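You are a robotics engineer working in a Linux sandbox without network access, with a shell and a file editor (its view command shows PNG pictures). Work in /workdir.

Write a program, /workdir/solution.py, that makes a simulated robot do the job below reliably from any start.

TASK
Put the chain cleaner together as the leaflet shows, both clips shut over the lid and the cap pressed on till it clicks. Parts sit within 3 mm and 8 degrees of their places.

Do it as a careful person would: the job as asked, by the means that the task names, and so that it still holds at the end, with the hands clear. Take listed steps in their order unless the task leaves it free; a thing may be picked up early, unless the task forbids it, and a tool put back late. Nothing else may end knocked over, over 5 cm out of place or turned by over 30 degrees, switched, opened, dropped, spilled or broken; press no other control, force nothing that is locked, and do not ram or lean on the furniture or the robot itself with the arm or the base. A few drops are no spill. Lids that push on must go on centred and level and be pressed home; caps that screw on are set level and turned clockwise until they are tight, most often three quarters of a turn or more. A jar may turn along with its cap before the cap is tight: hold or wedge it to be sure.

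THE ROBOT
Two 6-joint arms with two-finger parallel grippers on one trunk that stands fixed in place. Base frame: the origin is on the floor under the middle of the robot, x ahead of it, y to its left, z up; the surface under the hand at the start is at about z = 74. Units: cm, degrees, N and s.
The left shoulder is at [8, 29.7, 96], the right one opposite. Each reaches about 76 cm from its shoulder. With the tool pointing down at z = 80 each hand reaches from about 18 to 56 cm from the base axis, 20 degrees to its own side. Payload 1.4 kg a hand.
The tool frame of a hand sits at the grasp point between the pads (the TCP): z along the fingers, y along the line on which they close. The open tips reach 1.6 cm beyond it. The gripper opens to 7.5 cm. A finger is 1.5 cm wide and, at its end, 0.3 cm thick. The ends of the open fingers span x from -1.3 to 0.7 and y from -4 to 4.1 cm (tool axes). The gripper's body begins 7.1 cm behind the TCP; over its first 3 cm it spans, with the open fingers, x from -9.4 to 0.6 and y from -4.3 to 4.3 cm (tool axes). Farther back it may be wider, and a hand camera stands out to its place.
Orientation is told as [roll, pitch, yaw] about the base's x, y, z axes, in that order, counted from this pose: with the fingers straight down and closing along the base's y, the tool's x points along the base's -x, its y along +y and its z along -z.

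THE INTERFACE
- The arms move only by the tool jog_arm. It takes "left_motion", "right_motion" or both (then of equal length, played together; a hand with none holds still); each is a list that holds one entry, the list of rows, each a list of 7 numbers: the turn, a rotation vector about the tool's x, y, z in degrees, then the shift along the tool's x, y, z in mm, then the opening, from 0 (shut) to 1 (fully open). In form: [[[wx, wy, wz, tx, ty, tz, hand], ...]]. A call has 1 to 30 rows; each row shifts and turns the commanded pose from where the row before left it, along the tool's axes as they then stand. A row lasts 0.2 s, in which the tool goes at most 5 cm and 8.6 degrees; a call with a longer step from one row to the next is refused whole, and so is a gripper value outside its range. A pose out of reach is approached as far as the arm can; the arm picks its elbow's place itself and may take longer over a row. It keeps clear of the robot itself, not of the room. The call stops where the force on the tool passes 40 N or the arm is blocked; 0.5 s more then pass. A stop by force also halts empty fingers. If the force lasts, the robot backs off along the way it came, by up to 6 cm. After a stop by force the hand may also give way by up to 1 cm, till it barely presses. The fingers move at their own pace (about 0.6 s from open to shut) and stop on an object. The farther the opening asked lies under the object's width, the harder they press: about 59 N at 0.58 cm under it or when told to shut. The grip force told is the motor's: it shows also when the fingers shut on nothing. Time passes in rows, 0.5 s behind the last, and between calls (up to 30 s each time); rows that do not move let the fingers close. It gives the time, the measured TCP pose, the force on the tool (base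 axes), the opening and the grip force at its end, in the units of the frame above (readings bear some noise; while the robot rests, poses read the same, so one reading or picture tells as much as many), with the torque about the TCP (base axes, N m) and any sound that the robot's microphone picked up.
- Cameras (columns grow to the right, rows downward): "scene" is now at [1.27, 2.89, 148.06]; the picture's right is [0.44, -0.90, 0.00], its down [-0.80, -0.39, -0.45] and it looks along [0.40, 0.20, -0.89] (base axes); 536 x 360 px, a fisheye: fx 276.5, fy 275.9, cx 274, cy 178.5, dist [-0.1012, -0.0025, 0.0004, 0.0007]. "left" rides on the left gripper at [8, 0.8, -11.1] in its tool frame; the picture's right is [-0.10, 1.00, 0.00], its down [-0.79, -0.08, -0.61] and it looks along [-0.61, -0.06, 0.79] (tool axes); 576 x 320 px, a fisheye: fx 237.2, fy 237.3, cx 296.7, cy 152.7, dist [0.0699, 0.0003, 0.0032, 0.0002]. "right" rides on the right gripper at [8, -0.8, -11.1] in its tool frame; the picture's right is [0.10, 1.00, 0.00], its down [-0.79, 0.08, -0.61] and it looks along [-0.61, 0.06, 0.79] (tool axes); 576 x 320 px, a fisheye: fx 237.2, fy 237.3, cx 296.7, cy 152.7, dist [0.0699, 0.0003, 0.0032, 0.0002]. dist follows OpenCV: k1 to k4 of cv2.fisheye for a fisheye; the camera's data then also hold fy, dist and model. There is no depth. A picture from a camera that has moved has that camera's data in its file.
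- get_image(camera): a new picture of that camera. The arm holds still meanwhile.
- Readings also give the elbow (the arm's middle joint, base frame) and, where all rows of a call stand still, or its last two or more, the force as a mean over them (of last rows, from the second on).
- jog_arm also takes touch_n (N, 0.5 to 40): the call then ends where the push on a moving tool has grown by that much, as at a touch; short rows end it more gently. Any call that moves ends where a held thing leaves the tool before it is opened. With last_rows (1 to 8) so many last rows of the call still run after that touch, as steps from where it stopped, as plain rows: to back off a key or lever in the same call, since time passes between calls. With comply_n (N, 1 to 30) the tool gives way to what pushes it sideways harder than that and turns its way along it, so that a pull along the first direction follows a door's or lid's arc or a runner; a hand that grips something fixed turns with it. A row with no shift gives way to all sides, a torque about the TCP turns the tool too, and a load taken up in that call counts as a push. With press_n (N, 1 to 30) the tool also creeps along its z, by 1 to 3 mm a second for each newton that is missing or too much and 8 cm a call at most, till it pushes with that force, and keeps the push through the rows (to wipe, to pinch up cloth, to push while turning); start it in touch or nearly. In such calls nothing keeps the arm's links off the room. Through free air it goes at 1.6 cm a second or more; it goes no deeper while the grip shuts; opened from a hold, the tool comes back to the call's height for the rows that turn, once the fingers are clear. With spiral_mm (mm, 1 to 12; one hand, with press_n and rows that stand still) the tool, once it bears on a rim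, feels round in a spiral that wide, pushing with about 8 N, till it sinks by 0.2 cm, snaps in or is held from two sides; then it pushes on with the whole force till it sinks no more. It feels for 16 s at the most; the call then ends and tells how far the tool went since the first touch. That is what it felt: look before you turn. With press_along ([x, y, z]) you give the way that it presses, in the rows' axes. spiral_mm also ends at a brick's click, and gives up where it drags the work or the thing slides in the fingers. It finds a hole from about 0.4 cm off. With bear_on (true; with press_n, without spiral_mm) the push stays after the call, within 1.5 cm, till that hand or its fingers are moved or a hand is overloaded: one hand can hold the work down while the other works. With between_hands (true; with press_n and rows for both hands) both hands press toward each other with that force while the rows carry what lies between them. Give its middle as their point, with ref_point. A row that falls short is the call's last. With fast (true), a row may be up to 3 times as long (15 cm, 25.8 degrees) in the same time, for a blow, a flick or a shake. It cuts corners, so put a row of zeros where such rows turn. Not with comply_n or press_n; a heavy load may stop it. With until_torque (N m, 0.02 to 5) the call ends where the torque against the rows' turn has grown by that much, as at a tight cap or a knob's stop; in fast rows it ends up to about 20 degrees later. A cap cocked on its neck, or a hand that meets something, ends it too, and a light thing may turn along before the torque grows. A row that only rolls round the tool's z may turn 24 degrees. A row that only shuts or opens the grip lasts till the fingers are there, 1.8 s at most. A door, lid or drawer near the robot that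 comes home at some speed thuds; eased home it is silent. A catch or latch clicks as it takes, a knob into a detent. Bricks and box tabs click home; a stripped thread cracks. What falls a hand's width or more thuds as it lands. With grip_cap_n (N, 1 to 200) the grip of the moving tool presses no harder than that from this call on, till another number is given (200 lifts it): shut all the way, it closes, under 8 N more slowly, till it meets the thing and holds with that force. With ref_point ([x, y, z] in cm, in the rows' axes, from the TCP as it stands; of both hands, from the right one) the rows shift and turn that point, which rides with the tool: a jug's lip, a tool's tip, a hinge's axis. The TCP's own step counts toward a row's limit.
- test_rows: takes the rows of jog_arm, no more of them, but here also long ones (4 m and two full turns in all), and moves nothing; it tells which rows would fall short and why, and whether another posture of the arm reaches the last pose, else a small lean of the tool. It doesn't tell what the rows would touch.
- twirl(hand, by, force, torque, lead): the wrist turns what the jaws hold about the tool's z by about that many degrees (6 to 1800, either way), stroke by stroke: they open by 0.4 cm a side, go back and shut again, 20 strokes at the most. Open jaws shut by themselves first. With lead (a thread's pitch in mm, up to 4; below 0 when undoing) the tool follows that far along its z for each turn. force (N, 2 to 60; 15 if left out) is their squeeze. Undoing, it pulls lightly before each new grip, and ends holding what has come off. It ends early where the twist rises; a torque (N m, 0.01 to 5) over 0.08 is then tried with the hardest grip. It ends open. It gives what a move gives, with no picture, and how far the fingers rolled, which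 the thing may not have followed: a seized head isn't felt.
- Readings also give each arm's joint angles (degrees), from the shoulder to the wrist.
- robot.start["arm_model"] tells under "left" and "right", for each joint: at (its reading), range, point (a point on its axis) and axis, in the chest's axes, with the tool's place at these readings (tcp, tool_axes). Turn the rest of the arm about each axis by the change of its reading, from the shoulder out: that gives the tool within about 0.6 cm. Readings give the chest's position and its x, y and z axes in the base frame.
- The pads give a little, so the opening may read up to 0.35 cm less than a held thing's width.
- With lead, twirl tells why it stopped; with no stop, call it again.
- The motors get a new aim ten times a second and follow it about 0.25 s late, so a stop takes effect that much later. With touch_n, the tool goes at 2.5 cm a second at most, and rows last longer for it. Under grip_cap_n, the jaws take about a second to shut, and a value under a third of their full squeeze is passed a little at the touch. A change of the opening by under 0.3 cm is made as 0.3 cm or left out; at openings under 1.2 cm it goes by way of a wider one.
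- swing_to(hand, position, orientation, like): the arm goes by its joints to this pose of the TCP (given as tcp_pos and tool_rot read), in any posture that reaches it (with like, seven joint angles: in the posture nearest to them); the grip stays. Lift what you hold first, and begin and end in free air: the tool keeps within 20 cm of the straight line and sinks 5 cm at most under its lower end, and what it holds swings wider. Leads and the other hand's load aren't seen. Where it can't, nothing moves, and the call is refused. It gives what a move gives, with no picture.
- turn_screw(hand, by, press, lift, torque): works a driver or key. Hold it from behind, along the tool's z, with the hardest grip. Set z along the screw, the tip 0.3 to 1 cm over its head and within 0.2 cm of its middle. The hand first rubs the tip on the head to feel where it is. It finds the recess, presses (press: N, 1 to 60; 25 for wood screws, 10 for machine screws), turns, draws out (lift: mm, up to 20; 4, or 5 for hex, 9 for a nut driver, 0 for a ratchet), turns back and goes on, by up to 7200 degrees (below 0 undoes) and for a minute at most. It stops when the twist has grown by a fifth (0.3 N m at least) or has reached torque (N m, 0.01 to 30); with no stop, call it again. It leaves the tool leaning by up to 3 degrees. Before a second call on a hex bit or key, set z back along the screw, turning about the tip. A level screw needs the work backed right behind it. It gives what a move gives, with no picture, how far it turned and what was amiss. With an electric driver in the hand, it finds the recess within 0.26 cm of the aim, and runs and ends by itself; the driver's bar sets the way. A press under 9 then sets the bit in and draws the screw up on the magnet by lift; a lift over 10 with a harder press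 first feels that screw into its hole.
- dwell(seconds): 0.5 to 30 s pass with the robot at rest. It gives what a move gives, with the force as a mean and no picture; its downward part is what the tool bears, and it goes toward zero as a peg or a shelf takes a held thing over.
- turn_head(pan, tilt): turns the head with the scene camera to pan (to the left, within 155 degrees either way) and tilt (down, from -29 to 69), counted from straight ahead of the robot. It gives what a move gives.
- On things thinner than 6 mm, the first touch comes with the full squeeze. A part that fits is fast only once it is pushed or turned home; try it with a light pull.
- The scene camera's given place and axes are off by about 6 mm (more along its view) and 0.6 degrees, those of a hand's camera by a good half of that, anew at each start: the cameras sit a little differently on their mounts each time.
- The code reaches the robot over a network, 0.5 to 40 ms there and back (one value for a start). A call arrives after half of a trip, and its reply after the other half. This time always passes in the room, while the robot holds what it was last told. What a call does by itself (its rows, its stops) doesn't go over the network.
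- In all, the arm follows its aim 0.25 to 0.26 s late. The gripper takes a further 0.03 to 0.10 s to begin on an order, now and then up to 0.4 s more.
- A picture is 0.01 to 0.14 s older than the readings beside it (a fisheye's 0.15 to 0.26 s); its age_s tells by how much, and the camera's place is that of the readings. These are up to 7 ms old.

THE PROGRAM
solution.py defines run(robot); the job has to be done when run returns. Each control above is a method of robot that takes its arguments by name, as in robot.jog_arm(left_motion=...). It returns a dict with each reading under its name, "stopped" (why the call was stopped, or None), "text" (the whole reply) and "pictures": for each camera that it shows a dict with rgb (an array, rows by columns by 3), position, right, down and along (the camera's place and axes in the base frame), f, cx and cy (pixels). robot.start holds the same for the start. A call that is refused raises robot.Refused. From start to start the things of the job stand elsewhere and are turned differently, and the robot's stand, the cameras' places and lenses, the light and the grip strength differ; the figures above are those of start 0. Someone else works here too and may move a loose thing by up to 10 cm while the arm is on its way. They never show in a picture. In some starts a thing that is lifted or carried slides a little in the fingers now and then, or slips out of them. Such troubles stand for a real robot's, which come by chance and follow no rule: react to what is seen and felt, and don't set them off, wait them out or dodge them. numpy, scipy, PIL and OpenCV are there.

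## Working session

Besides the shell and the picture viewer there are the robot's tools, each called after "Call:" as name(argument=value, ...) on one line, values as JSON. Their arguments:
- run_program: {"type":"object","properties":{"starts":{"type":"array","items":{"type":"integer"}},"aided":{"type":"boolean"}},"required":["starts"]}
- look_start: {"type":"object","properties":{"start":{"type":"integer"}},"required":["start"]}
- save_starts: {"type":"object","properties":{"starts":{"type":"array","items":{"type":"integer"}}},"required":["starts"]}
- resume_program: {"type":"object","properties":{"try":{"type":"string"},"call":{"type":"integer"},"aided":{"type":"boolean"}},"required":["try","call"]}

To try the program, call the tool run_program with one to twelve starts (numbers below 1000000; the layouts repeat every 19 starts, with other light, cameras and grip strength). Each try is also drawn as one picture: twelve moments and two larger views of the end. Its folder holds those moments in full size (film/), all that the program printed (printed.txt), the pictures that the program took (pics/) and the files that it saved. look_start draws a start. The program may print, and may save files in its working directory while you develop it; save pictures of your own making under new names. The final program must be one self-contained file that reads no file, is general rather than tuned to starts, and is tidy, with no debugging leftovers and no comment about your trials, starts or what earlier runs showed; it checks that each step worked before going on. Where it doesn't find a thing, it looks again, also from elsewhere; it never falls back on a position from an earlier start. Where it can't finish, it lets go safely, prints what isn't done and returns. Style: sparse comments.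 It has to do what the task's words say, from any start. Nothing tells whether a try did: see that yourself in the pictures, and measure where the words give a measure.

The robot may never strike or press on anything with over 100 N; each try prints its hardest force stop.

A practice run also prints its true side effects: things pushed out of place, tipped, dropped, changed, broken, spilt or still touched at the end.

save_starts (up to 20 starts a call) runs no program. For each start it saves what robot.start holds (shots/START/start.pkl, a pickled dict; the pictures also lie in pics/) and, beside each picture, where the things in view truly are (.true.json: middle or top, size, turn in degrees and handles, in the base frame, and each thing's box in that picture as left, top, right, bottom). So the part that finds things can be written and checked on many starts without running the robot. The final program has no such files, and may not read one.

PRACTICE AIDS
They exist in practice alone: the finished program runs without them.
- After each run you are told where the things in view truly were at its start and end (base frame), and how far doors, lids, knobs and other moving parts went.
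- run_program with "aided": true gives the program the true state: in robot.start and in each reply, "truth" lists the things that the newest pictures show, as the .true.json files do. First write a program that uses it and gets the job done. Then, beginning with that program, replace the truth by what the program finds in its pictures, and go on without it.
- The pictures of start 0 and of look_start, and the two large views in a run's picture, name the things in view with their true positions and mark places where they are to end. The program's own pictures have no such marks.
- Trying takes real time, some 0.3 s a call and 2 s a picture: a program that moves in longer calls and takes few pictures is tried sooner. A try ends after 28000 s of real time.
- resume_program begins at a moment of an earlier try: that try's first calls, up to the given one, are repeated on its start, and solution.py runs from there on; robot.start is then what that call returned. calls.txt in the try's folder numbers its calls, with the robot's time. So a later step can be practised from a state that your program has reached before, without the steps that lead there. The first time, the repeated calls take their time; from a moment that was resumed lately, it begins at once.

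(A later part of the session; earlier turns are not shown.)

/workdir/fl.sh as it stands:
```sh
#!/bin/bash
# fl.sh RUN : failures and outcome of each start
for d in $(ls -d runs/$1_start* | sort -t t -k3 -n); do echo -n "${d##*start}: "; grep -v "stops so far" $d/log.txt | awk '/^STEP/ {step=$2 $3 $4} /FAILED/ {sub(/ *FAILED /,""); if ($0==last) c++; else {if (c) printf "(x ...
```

Call:
run_program(starts=[91,92,93,94,95,96,97,98,99,100,101,102], aided=true)

```text
start 91: the program ran to its end; ended at 880 s after 470 calls; force stops 0; side effects: none; picture: runs/045_start91/film.png
truly, at the start (base frame, cm): blue cleaner tub middle [51.5, 7.7, 76.4], turned -18.0 degrees; round magnet middle [47.2, -9.8, 75.1], turned 123.0 degrees; yellow sponge middle [69.1, 13.1, 76.7], turned -115.0 degrees; brush wheel middle [69.6, 22.0, 75.6], turned 151.0 degrees; paddle wheel middle [49.6, -3.4, 75.6], turned -68.0 degrees; brush wheel middle [57.0, 27.7, 75.6], turned -49.0 degrees; clear cleaner lid middle [67.9, -9.3, 75.8], turned -78.0 degrees; black handle middle [43.2, 32.4, 75.1], turned 11.0 degrees; orange filler cap middle [65.2, 7.6, 74.6], turned 138.0 degrees; seventeen tooth sprocket middle [33.3, -46.2, 77.7], turned -68.0 degrees; nineteen tooth sprocket middle [33.5, -36.0, 77.7], turned -104.0 degrees; blue spacer middle [32.3, -55.7, 77.1], turned -90.0 degrees; fourteen tooth sprocket middle [43.5, -44.6, 77.7], turned -74.0 degrees; blue spacer middle [38.7, -55.7, 77.1], turned -90.0 degrees; fifteen tooth sprocket middle [44.1, -34.4, 77.7], turned -83.0 degrees; twenty-one tooth sprocket middle [33.9, -24.6, 77.7], turned -107.0 degrees
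truly, at the end (base frame, cm): blue cleaner tub middle [37.0, 17.1, 76.4], turned -21.0 degrees; round magnet middle [41.4, 13.1, 75.5], turned -27.0 degrees; yellow sponge middle [43.2, 16.0, 77.1], turned -22.0 degrees; brush wheel middle [32.8, 19.9, 78.1], turned 159.0 degrees; paddle wheel middle [36.4, 18.5, 78.1], turned -21.0 degrees; brush wheel middle [40.0, 17.2, 78.1], turned -21.0 degrees; clear cleaner lid middle [67.9, -9.3, 75.8], turned -78.0 degrees; black handle middle [31.0, 13.4, 75.3], turned -21.0 degrees; orange filler cap middle [65.2, 7.6, 74.6], turned 138.0 degrees; seventeen tooth sprocket middle [33.3, -46.2, 77.7], turned -68.0 degrees; nineteen tooth sprocket middle [33.5, -36.0, 77.7], turned -104.0 degrees; blue spacer middle [32.3, -55.7, 77.1], turned -90.0 degrees; blue spacer middle [38.7, -55.7, 77.1], turned -90.0 degrees; fourteen tooth sprocket middle [43.5, -44.6, 77.7], turned -74.0 degrees; twenty-one tooth sprocket middle [33.9, -24.6, 77.7], turned -107.0 degrees; fifteen tooth sprocket middle [44.1, -34.4, 77.7], turned -83.0 degrees
truly, parts that move: front orange clip turns from 0 (shut) to 80 (open) degrees: 80 at the start, 80 to 80.4 on the way, 80.4 at the end; back orange clip turns from 0 (shut) to 80 (open) degrees: 80 at the start, 80 to 80.4 on the way, 80.4 at the end

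start 92: the program ran to its end; ended at 390 s after 233 calls; force stops 0; side effects: cc sponge is still touched; picture: runs/045_start92/film.png
truly, at the start (base frame, cm): blue cleaner tub middle [42.1, 6.2, 76.4], turned -102.0 degrees; round magnet middle [32.7, 23.8, 75.1], turned -80.0 degrees; yellow sponge middle [57.6, -8.2, 76.7], turned 118.0 degrees; brush wheel middle [45.6, 24.0, 75.6], turned -51.0 degrees; paddle wheel middle [57.8, 25.4, 75.6], turned -37.0 degrees; brush wheel middle [55.8, 4.1, 75.6], turned -48.0 degrees; clear cleaner lid middle [71.1, 8.8, 75.8], turned 129.0 degrees; black handle middle [36.9, 32.6, 75.1], turned 1.0 degrees; orange filler cap middle [50.4, 17.1, 74.6], turned 80.0 degrees; front orange clip middle [39.1, 6.0, 77.6], turned to 80.0 degrees (shut 0.0, open 80.0); back orange clip middle [46.9, 4.4, 77.6], turned to 80.0 degrees (shut 0.0, open 80.0); scrap tray middle [25.7, 41.0, 75.1], turned -45.0 degrees; new seal middle [17.1, 44.7, 74.5], turned -45.0 degrees; twenty-one tooth sprocket middle [55.5, -21.7, 77.7], turned -62.0 degrees; worn seal middle [22.8, 50.4, 74.5], turned -45.0 degrees; leaflet middle [67.6, 38.7, 87.3], turned -37.0 degrees
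truly, at the end (base frame, cm): blue cleaner tub middle [36.9, 10.0, 76.4], turned -34.0 degrees; round magnet middle [40.3, 5.1, 75.5], turned 171.0 degrees; yellow sponge middle [20.2, 43.3, 101.3], turned -137.0 degrees; brush wheel middle [45.6, 24.0, 75.6], turned -51.0 degrees; paddle wheel middle [57.8, 25.4, 75.6], turned -37.0 degrees; brush wheel middle [55.8, 4.1, 75.6], turned -48.0 degrees; clear cleaner lid middle [71.1, 8.8, 75.8], turned 129.0 degrees; black handle middle [36.9, 32.6, 75.1], turned 1.0 degrees; orange filler cap middle [50.4, 17.1, 74.6], turned 80.0 degrees; scrap tray middle [25.7, 41.0, 75.1], turned -45.0 degrees; worn seal middle [22.8, 50.4, 74.5], turned -45.0 degrees; leaflet middle [29.7, 72.9, 87.3], turned -45.0 degrees
truly, parts that move: front orange clip turns from 0 (shut) to 80 (open) degrees: 80 at the start, 80 to 80.5 on the way, 80.5 at the end; back orange clip turns from 0 (shut) to 80 (open) degrees: 80 at the start, 80 to 80.6 on the way, 80.6 at the end

start 93: the program ran to its end; ended at 971 s after 561 calls; force stops 0; side effects: none; picture: runs/045_start93/film.png
truly, at the start (base frame, cm): blue cleaner tub middle [41.2, 14.1, 76.4], turned 7.0 degrees; round magnet middle [49.7, 2.4, 75.1], turned 75.0 degrees; yellow sponge middle [56.7, -11.2, 76.7], turned 18.0 degrees; brush wheel middle [40.9, 25.7, 75.6], turned 146.0 degrees; paddle wheel middle [52.0, 22.3, 75.6], turned -4.0 degrees; brush wheel middle [48.4, 36.3, 75.6], turned -94.0 degrees; clear cleaner lid middle [33.2, 1.4, 75.8], turned 12.0 degrees; black handle middle [27.3, 34.6, 75.1], turned 19.0 degrees; orange filler cap middle [57.8, 16.2, 74.6], turned -121.0 degrees; twenty-one tooth sprocket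 middle [23.9, -14.6, 77.7], turned -107.0 degrees; sixteen tooth sprocket middle [35.1, -14.4, 77.7], turned -119.0 degrees; fifteen tooth sprocket middle [34.1, -24.4, 77.7], turned -83.0 degrees; back orange clip middle [41.5, 19.2, 77.6], turned to 80.0 degrees (shut 0.0, open 80.0); nineteen tooth sprocket middle [23.5, -26.0, 77.7], turned -104.0 degrees; thirteen tooth sprocket middle [44.5, -15.2, 77.7], turned -112.0 degrees; sprocket board middle [33.7, -25.0, 76.0], turned -90.0 degrees
truly, at the end (base frame, cm): blue cleaner tub middle [35.8, 17.6, 76.4], turned -22.0 degrees; round magnet middle [40.1, 13.6, 75.5], turned -95.0 degrees; yellow sponge middle [41.9, 16.4, 77.1], turned -22.0 degrees; brush wheel middle [31.7, 20.5, 78.1], turned 158.0 degrees; paddle wheel middle [35.2, 19.1, 78.1], turned -22.0 degrees; brush wheel middle [38.9, 17.6, 78.1], turned 158.0 degrees; clear cleaner lid middle [36.3, 18.7, 80.0], turned -22.0 degrees; black handle middle [29.8, 14.0, 75.3], turned -22.0 degrees; orange filler cap middle [36.3, 18.7, 81.8], turned -129.0 degrees; blue spacer middle [22.3, -45.7, 77.1], turned -90.0 degrees; seventeen tooth sprocket middle [23.3, -36.2, 77.7], turned -68.0 degrees; blue spacer middle [28.7, -45.7, 77.1], turned -90.0 degrees; blue spacer middle [35.1, -45.7, 77.1], turned -90.0 degrees; fourteen tooth sprocket middle [33.5, -34.6, 77.7], turned -74.0 degrees; spacer board middle [28.7, -52.0, 75.7], turned -90.0 degrees; nineteen tooth sprocket middle [23.5, -26.0, 77.7], turned -104.0 degrees
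truly, parts that move: back orange clip turns from 0 (shut) to 80 (open) degrees: 80 at the start, -0 to 80.6 on the way, 0 at the end; front orange clip turns from 0 (shut) to 80 (open) degrees: 80 at the start, -0 to 80.8 on the way, 0 at the end

start 94: the program ran to its end; ended at 1096 s after 625 calls; force stops 0; side effects: none; picture: runs/045_start94/film.png
truly, at the start (base frame, cm): blue cleaner tub middle [43.2, 18.4, 76.4], turned -160.0 degrees; round magnet middle [48.6, 4.7, 75.1], turned -113.0 degrees; yellow sponge middle [65.0, 24.3, 76.7], turned 115.0 degrees; brush wheel middle [61.1, 42.9, 75.6], turned 20.0 degrees; paddle wheel middle [59.2, 26.8, 75.6], turned 13.0 degrees; brush wheel middle [36.4, 43.0, 75.6], turned -60.0 degrees; clear cleaner lid middle [60.3, 1.8, 75.8], turned -72.0 degrees; black handle middle [51.0, 31.9, 75.1], turned -64.0 degrees; orange filler cap middle [55.2, 19.7, 74.6], turned -163.0 degrees; twenty-one tooth sprocket middle [28.9, -9.6, 77.7], turned -107.0 degrees; sixteen tooth sprocket middle [40.1, -9.4, 77.7], turned -119.0 degrees; front orange clip middle [41.4, 20.9, 77.6], turned to 80.0 degrees (shut 0.0, open 80.0); nineteen tooth sprocket middle [28.5, -21.0, 77.7], turned -104.0 degrees; back orange clip middle [44.1, 13.4, 77.6], turned to 80.0 degrees (shut 0.0, open 80.0); fifteen tooth sprocket middle [39.1, -19.4, 77.7], turned -83.0 degrees; thirteen tooth sprocket middle [49.5, -10.2, 77.7], turned -112.0 degrees
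truly, at the end (base frame, cm): blue cleaner tub middle [34.5, 18.1, 76.4], turned -20.0 degrees; round magnet middle [39.0, 14.2, 75.5], turned 74.0 degrees; yellow sponge middle [40.7, 17.0, 77.1], turned -20.0 degrees; brush wheel middle [30.3, 20.9, 78.1], turned -20.0 degrees; paddle wheel middle [33.9, 19.6, 78.1], turned -20.0 degrees; brush wheel middle [37.5, 18.2, 78.1], turned -20.0 degrees; clear cleaner lid middle [34.9, 19.2, 80.0], turned -20.0 degrees; black handle middle [28.6, 14.4, 75.3], turned -21.0 degrees; orange filler cap middle [34.9, 19.2, 81.8], turned 101.0 degrees; blue spacer middle [27.3, -40.7, 77.1], turned -90.0 degrees; blue spacer middle [33.7, -40.7, 77.1], turned -90.0 degrees; seventeen tooth sprocket middle [28.3, -31.2, 77.7], turned -68.0 degrees; spacer board middle [33.7, -47.0, 75.7], turned -90.0 degrees; blue spacer middle [40.1, -40.7, 77.1], turned -90.0 degrees; fourteen tooth sprocket middle [38.5, -29.6, 77.7], turned -74.0 degrees; nineteen tooth sprocket middle [28.5, -21.0, 77.7], turned -104.0 degrees
truly, parts that move: front orange clip turns from 0 (shut) to 80 (open) degrees: 80 at the start, -0 to 80.9 on the way, 0 at the end; back orange clip turns from 0 (shut) to 80 (open) degrees: 80 at the start, 0 to 80.8 on the way, 0 at the end

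start 95: the program ran to its end; ended at 968 s after 547 calls; force stops 0; side effects: none; picture: runs/045_start95/film.png
truly, at the start (base frame, cm): blue cleaner tub middle [35.6, 14.5, 76.4], turned 1.0 degrees; round magnet middle [36.9, -6.6, 75.1], turned 162.0 degrees; yellow sponge middle [43.8, 22.3, 76.7], turned 58.0 degrees; brush wheel middle [55.5, 6.9, 75.6], turned 132.0 degrees; paddle wheel middle [41.3, 5.8, 75.6], turned -117.0 degrees; brush wheel middle [50.1, 13.8, 75.6], turned -174.0 degrees; clear cleaner lid middle [47.4, -9.4, 75.8], turned -118.0 degrees; black handle middle [34.4, 28.0, 75.1], turned 6.0 degrees; orange filler cap middle [35.3, 8.2, 74.6], turned -102.0 degrees; back orange clip middle [36.4, 19.6, 77.6], turned to 80.0 degrees (shut 0.0, open 80.0); front orange clip middle [36.5, 11.6, 77.6], turned to 80.0 degrees (shut 0.0, open 80.0); scrap tray middle [47.2, 40.8, 75.1], turned -90.0 degrees; twenty-one tooth sprocket middle [23.9, -24.6, 77.7], turned -107.0 degrees; sixteen tooth sprocket middle [35.1, -24.4, 77.7], turned -119.0 degrees; new seal middle [43.7, 49.5, 74.5], turned -90.0 degrees; thirteen tooth sprocket middle [44.5, -25.2, 77.7], turned -112.0 degrees
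truly, at the end (base frame, cm): blue cleaner tub middle [35.9, 19.2, 76.4], turned -21.0 degrees; round magnet middle [40.4, 15.3, 75.5], turned 20.0 degrees; yellow sponge middle [42.2, 18.1, 77.1], turned -21.0 degrees; brush wheel middle [39.0, 19.2, 78.1], turned 159.0 degrees; paddle wheel middle [35.3, 20.6, 78.1], turned -21.0 degrees; brush wheel middle [31.7, 22.0, 78.1], turned 160.0 degrees; clear cleaner lid middle [36.4, 20.2, 80.0], turned 160.0 degrees; black handle middle [30.0, 15.5, 75.3], turned -21.0 degrees; orange filler cap middle [36.4, 20.2, 81.8], turned -90.0 degrees; seventeen tooth sprocket middle [23.3, -46.2, 77.7], turned -68.0 degrees; nineteen tooth sprocket middle [23.5, -36.0, 77.7], turned -104.0 degrees; blue spacer middle [22.3, -55.7, 77.1], turned -90.0 degrees; fourteen tooth sprocket middle [33.5, -44.6, 77.7], turned -74.0 degrees; blue spacer middle [28.7, -55.7, 77.1], turned -90.0 degrees; fifteen tooth sprocket middle [34.1, -34.4, 77.7], turned -83.0 degrees; blue spacer middle [35.1, -55.7, 77.1], turned -90.0 degrees
truly, parts that move: back orange clip turns from 0 (shut) to 80 (open) degrees: 80 at the start, -0 to 80.9 on the way, 0 at the end; front orange clip turns from 0 (shut) to 80 (open) degrees: 80 at the start, -0 to 81 on the way, 0 at the end

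start 96: the program ran to its end; ended at 1171 s after 681 calls; force stops 0; side effects: none; picture: runs/045_start96/film.png
truly, at the start (base frame, cm): blue cleaner tub middle [41.3, 4.5, 76.4], turned -72.0 degrees; round magnet middle [47.4, 11.3, 75.1], turned -45.0 degrees; yellow sponge middle [76.6, 20.2, 76.7], turned 49.0 degrees; brush wheel middle [38.8, 41.4, 75.6], turned 32.0 degrees; paddle wheel middle [47.9, 18.5, 75.6], turned 114.0 degrees; brush wheel middle [40.5, 27.7, 75.6], turned -17.0 degrees; clear cleaner lid middle [60.0, 9.4, 75.8], turned -47.0 degrees; black handle middle [22.6, 27.0, 75.1], turned 180.0 degrees; orange filler cap middle [46.8, -8.4, 74.6], turned -160.0 degrees; front orange clip middle [38.8, 2.8, 77.6], turned to 80.0 degrees (shut 0.0, open 80.0); back orange clip middle [46.4, 5.3, 77.6], turned to 80.0 degrees (shut 0.0, open 80.0); twenty-one tooth sprocket middle [55.5, -21.7, 77.7], turned -62.0 degrees; scrap tray middle [25.7, 41.0, 75.1], turned -45.0 degrees; sixteen tooth sprocket middle [63.3, -13.6, 77.7], turned -74.0 degrees; new seal middle [17.1, 44.7, 74.5], turned -45.0 degrees; nineteen tooth sprocket middle [63.3, -30.0, 77.7], turned -59.0 degrees
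truly, at the end (base frame, cm): blue cleaner tub middle [34.8, 18.2, 76.4], turned -21.0 degrees; round magnet middle [39.1, 14.2, 75.5], turned -66.0 degrees; yellow sponge middle [40.9, 17.1, 77.1], turned 159.0 degrees; brush wheel middle [37.7, 18.1, 78.1], turned -22.0 degrees; paddle wheel middle [34.1, 19.6, 78.1], turned 159.0 degrees; brush wheel middle [30.6, 21.0, 78.1], turned -21.0 degrees; clear cleaner lid middle [35.2, 19.2, 80.0], turned -21.0 degrees; black handle middle [28.8, 14.5, 75.3], turned -21.0 degrees; orange filler cap middle [35.2, 19.2, 81.8], turned -105.0 degrees; scrap tray middle [25.7, 41.0, 75.1], turned -45.0 degrees; worn seal middle [22.8, 50.4, 74.5], turned -45.0 degrees; leaflet middle [29.7, 72.9, 87.3], turned -45.0 degrees; back orange clip middle [37.0, 21.4, 78.7], turned to 0.0 degrees (shut 0.0, open 80.0); front orange clip middle [35.0, 16.4, 78.7], turned to 0.0 degrees (shut 0.0, open 80.0)
truly, parts that move: front orange clip turns from 0 (shut) to 80 (open) degrees: 80 at the start, -0 to 81 on the way, 0 at the end; back orange clip turns from 0 (shut) to 80 (open) degrees: 80 at the start, -0 to 80.9 on the way, 0 at the end

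start 97: the program ran to its end; ended at 1065 s after 628 calls; force stops 0; side effects: none; picture: runs/045_start97/film.png
truly, at the start (base frame, cm): blue cleaner tub middle [47.9, 12.6, 76.4], turned -102.0 degrees; round magnet middle [46.9, -7.2, 75.1], turned -11.0 degrees; yellow sponge middle [51.0, -11.8, 76.7], turned 169.0 degrees; brush wheel middle [46.9, 25.2, 75.6], turned -42.0 degrees; paddle wheel middle [64.5, 31.4, 75.6], turned 179.0 degrees; brush wheel middle [58.2, 14.2, 75.6], turned 90.0 degrees; clear cleaner lid middle [57.3, -7.0, 75.8], turned -89.0 degrees; black handle middle [60.3, 5.3, 75.1], turned 98.0 degrees; orange filler cap middle [63.6, 0.4, 74.6], turned -71.0 degrees; seventeen tooth sprocket middle [28.3, -41.2, 77.7], turned -68.0 degrees; front orange clip middle [44.9, 12.4, 77.6], turned to 80.0 degrees (shut 0.0, open 80.0); blue spacer middle [27.3, -50.7, 77.1], turned -90.0 degrees; fourteen tooth sprocket middle [38.5, -39.6, 77.7], turned -74.0 degrees; blue spacer middle [33.7, -50.7, 77.1], turned -90.0 degrees; nineteen tooth sprocket middle [28.5, -31.0, 77.7], turned -104.0 degrees; blue spacer middle [40.1, -50.7, 77.1], turned -90.0 degrees
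truly, at the end (base frame, cm): blue cleaner tub middle [34.0, 18.8, 76.4], turned -19.0 degrees; round magnet middle [38.5, 14.9, 75.5], turned 44.0 degrees; yellow sponge middle [40.2, 17.8, 77.1], turned 161.0 degrees; brush wheel middle [29.6, 21.4, 78.1], turned -19.0 degrees; paddle wheel middle [33.3, 20.1, 78.1], turned 161.0 degrees; brush wheel middle [37.0, 18.9, 78.1], turned -19.0 degrees; clear cleaner lid middle [34.3, 19.8, 80.0], turned -19.0 degrees; black handle middle [28.2, 14.8, 75.3], turned -19.0 degrees; orange filler cap middle [34.3, 19.8, 81.8], turned -16.0 degrees; seventeen tooth sprocket middle [28.3, -41.2, 77.7], turned -68.0 degrees; blue spacer middle [27.3, -50.7, 77.1], turned -90.0 degrees; nineteen tooth sprocket middle [28.5, -31.0, 77.7], turned -104.0 degrees; blue spacer middle [33.7, -50.7, 77.1], turned -90.0 degrees; fourteen tooth sprocket middle [38.5, -39.6, 77.7], turned -74.0 degrees; blue spacer middle [40.1, -50.7, 77.1], turned -90.0 degrees; spacer board middle [33.7, -57.0, 75.7], turned -90.0 degrees
truly, parts that move: front orange clip turns from 0 (shut) to 80 (open) degrees: 80 at the start, -0 to 80.8 on the way, 0 at the end; back orange clip turns from 0 (shut) to 80 (open) degrees: 80 at the start, -0 to 81.1 on the way, 0 at the end

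start 98: the program ran to its end; ended at 972 s after 555 calls; force stops 0; side effects: none; picture: runs/045_start98/film.png
truly, at the start (base frame, cm): blue cleaner tub middle [37.5, 17.3, 76.4], turned -92.0 degrees; round magnet middle [65.5, -9.4, 75.1], turned 43.0 degrees; yellow sponge middle [56.6, 7.1, 76.7], turned -147.0 degrees; brush wheel middle [53.7, 14.4, 75.6], turned -8.0 degrees; paddle wheel middle [63.5, 23.5, 75.6], turned -155.0 degrees; brush wheel middle [45.9, 9.5, 75.6], turned 25.0 degrees; clear cleaner lid middle [57.0, -5.8, 75.8], turned -109.0 degrees; black handle middle [54.7, 27.0, 75.1], turned -160.0 degrees; orange filler cap middle [28.0, 2.1, 74.6], turned -135.0 degrees; twenty-one tooth sprocket middle [28.9, -19.6, 77.7], turned -107.0 degrees; sixteen tooth sprocket middle [40.1, -19.4, 77.7], turned -119.0 degrees; front orange clip middle [34.6, 16.5, 77.6], turned to 80.0 degrees (shut 0.0, open 80.0); thirteen tooth sprocket middle [49.5, -20.2, 77.7], turned -112.0 degrees; fifteen tooth sprocket middle [39.1, -29.4, 77.7], turned -83.0 degrees; back orange clip middle [42.6, 16.2, 77.6], turned to 80.0 degrees (shut 0.0, open 80.0); nineteen tooth sprocket middle [28.5, -31.0, 77.7], turned -104.0 degrees
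truly, at the end (base frame, cm): blue cleaner tub middle [35.2, 18.9, 76.4], turned -21.0 degrees; round magnet middle [39.6, 14.9, 75.5], turned -1.0 degrees; yellow sponge middle [41.4, 17.7, 77.1], turned 159.0 degrees; brush wheel middle [30.9, 21.7, 78.1], turned -20.0 degrees; paddle wheel middle [34.6, 20.3, 78.1], turned 160.0 degrees; brush wheel middle [38.3, 18.9, 78.1], turned -21.0 degrees; clear cleaner lid middle [35.6, 19.9, 80.1], turned -21.0 degrees; black handle middle [29.3, 15.1, 75.3], turned -21.0 degrees; orange filler cap middle [35.6, 19.9, 81.8], turned -109.0 degrees; seventeen tooth sprocket middle [28.3, -41.2, 77.7], turned -68.0 degrees; blue spacer middle [27.3, -50.7, 77.1], turned -90.0 degrees; nineteen tooth sprocket middle [28.5, -31.0, 77.7], turned -104.0 degrees; blue spacer middle [33.7, -50.7, 77.1], turned -90.0 degrees; fourteen tooth sprocket middle [38.5, -39.6, 77.7], turned -74.0 degrees; blue spacer middle [40.1, -50.7, 77.1], turned -90.0 degrees; spacer board middle [33.7, -57.0, 75.7], turned -90.0 degrees
truly, parts that move: front orange clip turns from 0 (shut) to 80 (open) degrees: 80 at the start, -0 to 80.9 on the way, 0 at the end; back orange clip turns from 0 (shut) to 80 (open) degrees: 80 at the start, -0 to 80.8 on the way, 0 at the end

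start 99: the program ran to its end; ended at 1103 s after 613 calls; force stops 0; side effects: none; picture: runs/045_start99/film.png
truly, at the start (base frame, cm): blue cleaner tub middle [55.2, 32.0, 76.4], turned -112.0 degrees; round magnet middle [43.4, 17.2, 75.1], turned -96.0 degrees; yellow sponge middle [38.6, 14.2, 76.7], turned 91.0 degrees; brush wheel middle [71.9, 46.9, 75.6], turned 99.0 degrees; paddle wheel middle [51.4, 11.8, 75.6], turned -33.0 degrees; brush wheel middle [37.2, 39.5, 75.6], turned 131.0 degrees; clear cleaner lid middle [60.8, 10.0, 75.8], turned 80.0 degrees; black handle middle [41.0, 32.0, 75.1], turned 94.0 degrees; orange filler cap middle [62.7, -5.1, 74.6], turned 130.0 degrees; twenty-one tooth sprocket middle [28.9, -9.6, 77.7], turned -107.0 degrees; sixteen tooth sprocket middle [40.1, -9.4, 77.7], turned -119.0 degrees; nineteen tooth sprocket middle [28.5, -21.0, 77.7], turned -104.0 degrees; fifteen tooth sprocket middle [39.1, -19.4, 77.7], turned -83.0 degrees; thirteen tooth sprocket middle [49.5, -10.2, 77.7], turned -112.0 degrees; sprocket board middle [38.7, -20.0, 76.0], turned -90.0 degrees; twelve tooth sprocket middle [48.7, -19.8, 77.7], turned -121.0 degrees
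truly, at the end (base frame, cm): blue cleaner tub middle [36.8, 9.8, 76.4], turned -33.0 degrees; round magnet middle [40.3, 5.0, 75.5], turned 125.0 degrees; yellow sponge middle [42.5, 7.6, 77.1], turned 148.0 degrees; brush wheel middle [39.7, 9.3, 78.1], turned -32.0 degrees; paddle wheel middle [36.5, 11.4, 78.1], turned -32.0 degrees; brush wheel middle [33.2, 13.5, 78.1], turned 148.0 degrees; clear cleaner lid middle [37.4, 10.8, 80.0], turned 148.0 degrees; black handle middle [30.2, 7.4, 75.3], turned -33.0 degrees; orange filler cap middle [37.4, 10.8, 81.8], turned 113.0 degrees; blue spacer middle [27.3, -40.7, 77.1], turned -90.0 degrees; blue spacer middle [33.7, -40.7, 77.1], turned -90.0 degrees; seventeen tooth sprocket middle [28.3, -31.2, 77.7], turned -68.0 degrees; spacer board middle [33.7, -47.0, 75.7], turned -90.0 degrees; blue spacer middle [40.1, -40.7, 77.1], turned -90.0 degrees; fourteen tooth sprocket middle [38.5, -29.6, 77.7], turned -74.0 degrees; nineteen tooth sprocket middle [28.5, -21.0, 77.7], turned -104.0 degrees
truly, parts that move: front orange clip turns from 0 (shut) to 80 (open) degrees: 80 at the start, -0 to 81 on the way, 0 at the end; back orange clip turns from 0 (shut) to 80 (open) degrees: 80 at the start, -0 to 80.7 on the way, 0 at the end

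start 100: the program ran to its end; ended at 1094 s after 618 calls; force stops 0; side effects: none; picture: runs/045_start100/film.png
truly, at the start (base frame, cm): blue cleaner tub middle [53.1, 7.5, 76.4], turned 166.0 degrees; round magnet middle [58.9, -11.3, 75.1], turned -148.0 degrees; yellow sponge middle [55.9, -2.5, 76.7], turned 148.0 degrees; brush wheel middle [45.5, -2.9, 75.6], turned -119.0 degrees; paddle wheel middle [39.8, 3.9, 75.6], turned -178.0 degrees; brush wheel middle [39.0, 20.8, 75.6], turned 177.0 degrees; clear cleaner lid middle [31.1, -9.4, 75.8], turned 53.0 degrees; black handle middle [48.8, 22.4, 75.1], turned -30.0 degrees; orange filler cap middle [40.9, 12.6, 74.6], turned -45.0 degrees; sixteen tooth sprocket middle [35.1, -24.4, 77.7], turned -119.0 degrees; twenty-one tooth sprocket middle [23.9, -24.6, 77.7], turned -107.0 degrees; thirteen tooth sprocket middle [44.5, -25.2, 77.7], turned -112.0 degrees; front orange clip middle [52.9, 10.5, 77.6], turned to 80.0 degrees (shut 0.0, open 80.0); back orange clip middle [51.0, 2.7, 77.6], turned to 80.0 degrees (shut 0.0, open 80.0); fifteen tooth sprocket middle [34.1, -34.4, 77.7], turned -83.0 degrees; scrap tray middle [47.2, 40.8, 75.1], turned -90.0 degrees
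truly, at the end (base frame, cm): blue cleaner tub middle [35.7, 22.5, 76.4], turned -14.0 degrees; round magnet middle [40.6, 19.1, 75.5], turned 140.0 degrees; yellow sponge middle [42.0, 22.1, 77.1], turned 167.0 degrees; brush wheel middle [38.7, 22.9, 78.1], turned 166.0 degrees; paddle wheel middle [34.9, 23.9, 78.1], turned 166.0 degrees; brush wheel middle [31.1, 24.7, 78.1], turned 166.0 degrees; clear cleaner lid middle [36.0, 23.6, 80.0], turned 167.0 degrees; black handle middle [30.3, 18.1, 75.3], turned -14.0 degrees; orange filler cap middle [36.0, 23.6, 81.8], turned -29.0 degrees; seventeen tooth sprocket middle [23.3, -46.2, 77.7], turned -68.0 degrees; nineteen tooth sprocket middle [23.5, -36.0, 77.7], turned -104.0 degrees; blue spacer middle [22.3, -55.7, 77.1], turned -90.0 degrees; fourteen tooth sprocket middle [33.5, -44.6, 77.7], turned -74.0 degrees; blue spacer middle [28.7, -55.7, 77.1], turned -90.0 degrees; fifteen tooth sprocket middle [34.1, -34.4, 77.7], turned -83.0 degrees; blue spacer middle [35.1, -55.7, 77.1], turned -90.0 degrees
truly, parts that move: front orange clip turns from 0 (shut) to 80 (open) degrees: 80 at the start, -0 to 81.1 on the way, 0 at the end; back orange clip turns from 0 (shut) to 80 (open) degrees: 80 at the start, -0 to 81 on the way, 0 at the end

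start 101: the program ran to its end; ended at 998 s after 580 calls; force stops 0; side effects: none; picture: runs/045_start101/film.png
truly, at the start (base frame, cm): blue cleaner tub middle [34.2, 16.2, 76.4], turned 18.0 degrees; round magnet middle [28.5, 5.1, 75.1], turned 82.0 degrees; yellow sponge middle [55.9, 1.6, 76.7], turned 163.0 degrees; brush wheel middle [58.7, 18.0, 75.6], turned -52.0 degrees; paddle wheel middle [45.2, 2.4, 75.6], turned -16.0 degrees; brush wheel middle [36.4, 30.8, 75.6], turned -4.0 degrees; clear cleaner lid middle [53.8, -7.3, 75.8], turned 0.0 degrees; black handle middle [45.6, 23.4, 75.1], turned -3.0 degrees; orange filler cap middle [36.4, 7.6, 74.6], turned -137.0 degrees; back orange clip middle [33.4, 21.3, 77.6], turned to 80.0 degrees (shut 0.0, open 80.0); front orange clip middle [35.9, 13.7, 77.6], turned to 80.0 degrees (shut 0.0, open 80.0); sixteen tooth sprocket middle [35.1, -24.4, 77.7], turned -119.0 degrees; twenty-one tooth sprocket middle [23.9, -24.6, 77.7], turned -107.0 degrees; thirteen tooth sprocket middle [44.5, -25.2, 77.7], turned -112.0 degrees; fifteen tooth sprocket middle [34.1, -34.4, 77.7], turned -83.0 degrees; scrap tray middle [47.2, 40.8, 75.1], turned -90.0 degrees
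truly, at the end (base frame, cm): blue cleaner tub middle [34.5, 18.2, 76.4], turned -20.0 degrees; round magnet middle [38.9, 14.3, 75.5], turned 4.0 degrees; yellow sponge middle [40.6, 17.1, 77.1], turned 160.0 degrees; brush wheel middle [30.2, 21.0, 78.1], turned -20.0 degrees; paddle wheel middle [33.9, 19.7, 78.1], turned -20.0 degrees; brush wheel middle [37.5, 18.3, 78.1], turned -20.0 degrees; clear cleaner lid middle [34.9, 19.3, 80.0], turned -21.0 degrees; black handle middle [28.7, 14.5, 75.3], turned -20.0 degrees; orange filler cap middle [34.9, 19.3, 81.8], turned -124.0 degrees; seventeen tooth sprocket middle [23.3, -46.2, 77.7], turned -68.0 degrees; nineteen tooth sprocket middle [23.5, -36.0, 77.7], turned -104.0 degrees; blue spacer middle [22.3, -55.7, 77.1], turned -90.0 degrees; fourteen tooth sprocket middle [33.5, -44.6, 77.7], turned -74.0 degrees; blue spacer middle [28.7, -55.7, 77.1], turned -90.0 degrees; fifteen tooth sprocket middle [34.1, -34.4, 77.7], turned -83.0 degrees; blue spacer middle [35.1, -55.7, 77.1], turned -90.0 degrees
truly, parts that move: back orange clip turns from 0 (shut) to 80 (open) degrees: 80 at the start, 0 to 80.7 on the way, 0 at the end; front orange clip turns from 0 (shut) to 80 (open) degrees: 80 at the start, -0 to 80.8 on the way, 0 at the end

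start 102: the program ran to its end; ended at 841 s after 506 calls; force stops 0; side effects: none; picture: runs/045_start102/film.png
truly, at the start (base frame, cm): blue cleaner tub middle [45.2, 4.7, 76.4], turned 102.0 degrees; round magnet middle [39.9, 15.4, 75.1], turned -165.0 degrees; yellow sponge middle [41.0, -8.0, 76.7], turned 75.0 degrees; brush wheel middle [26.4, 12.1, 75.6], turned -150.0 degrees; paddle wheel middle [37.5, 42.9, 75.6], turned 81.0 degrees; brush wheel middle [34.9, 20.1, 75.6], turned -96.0 degrees; clear cleaner lid middle [59.2, 10.5, 75.8], turned -21.0 degrees; black handle middle [43.4, 26.1, 75.1], turned 96.0 degrees; orange filler cap middle [67.7, 3.4, 74.6], turned -136.0 degrees; back orange clip middle [40.0, 4.5, 77.6], turned to 80.0 degrees (shut 0.0, open 80.0); front orange clip middle [47.8, 6.1, 77.6], turned to 80.0 degrees (shut 0.0, open 80.0); scrap tray middle [25.7, 41.0, 75.1], turned -45.0 degrees; new seal middle [17.1, 44.7, 74.5], turned -45.0 degrees; worn seal middle [22.8, 50.4, 74.5], turned -45.0 degrees; twenty-one tooth sprocket middle [55.5, -21.7, 77.7], turned -62.0 degrees; leaflet middle [68.3, 32.2, 87.3], turned -37.0 degrees
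truly, at the end (base frame, cm): blue cleaner tub middle [34.9, 5.1, 76.4], turned -40.0 degrees; round magnet middle [37.8, -0.1, 75.5], turned 93.0 degrees; yellow sponge middle [40.4, 2.0, 77.1], turned -40.0 degrees; brush wheel middle [31.8, 9.1, 78.1], turned 140.0 degrees; paddle wheel middle [34.8, 6.6, 78.1], turned -40.0 degrees; brush wheel middle [37.7, 4.1, 78.1], turned -40.0 degrees; clear cleaner lid middle [35.7, 5.9, 80.1], turned -40.0 degrees; black handle middle [28.1, 3.5, 75.3], turned -40.0 degrees; orange filler cap middle [67.7, 3.4, 74.6], turned -136.0 degrees; worn seal middle [22.8, 50.4, 74.5], turned -45.0 degrees; scrap tray middle [25.7, 41.0, 75.1], turned -45.0 degrees; leaflet middle [29.7, 72.9, 87.3], turned -45.0 degrees
truly, parts that move: back orange clip turns from 0 (shut) to 80 (open) degrees: 80 at the start, 80 to 80.7 on the way, 80.7 at the end; front orange clip turns from 0 (shut) to 80 (open) degrees: 80 at the start, 80 to 80.7 on the way, 80.7 at the end
```

```bash
cd /workdir && ./fl.sh 045; grep -c leant runs/045_start*/log.txt | tr '\n' ' '
```

```text
91: ; magnet has moved; lid is out of reach(x9) | NOT DONE ['lid', 'back clip', 'front clip', 'cap'] lid i | cpu 166 wall 1071 calls 470
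92: ; left hand cannot reach there; there is no place for sponge(x11) | cpu 100 wall 668 calls 233
93:  | ALL DONE | cpu 159 wall 1259 calls 561
94: ; lid is not in fingers | ALL DONE | cpu 180 wall 1389 calls 609
95:  | ALL DONE | cpu 160 wall 1293 calls 547
96: ; left arm stopped: stopped in row 8 (left hand): held thing left tool; commanded pose is now measured one; sponge is not where it was; left hand cannot reach there; left arm stopped: stopped in row 9 (left hand): held thing left tool; commanded pose is now measured one | ALL DONE | cpu 188 wall 1444 calls 681
97:  | ALL DONE | cpu 180 wall 1352 calls 628
98:  | ALL DONE | cpu 157 wall 1260 calls 555
99:  | ALL DONE | cpu 192 wall 1405 calls 613
100: ; tub is not where it was | ALL DONE | cpu 183 wall 1389 calls 618
101:  | ALL DONE | cpu 163 wall 1316 calls 564
102: ; left hand cannot reach there(x9) | NOT DONE ['back clip', 'front clip', 'cap'] left hand ca | cpu 149 wall 1129 calls 506
runs/045_start100/log.txt:0 runs/045_start101/log.txt:0 runs/045_start102/log.txt:0 runs/045_start91/log.txt:0 runs/045_start92/log.txt:0 runs/045_start93/log.txt:0 runs/045_start94/log.txt:0 runs/045_start95/log.txt:0 runs/045_start96/log.txt:0 runs/045_start97/log.txt:0 runs/045_start98/log.txt:0 runs/045_start99/log.txt:0 
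```

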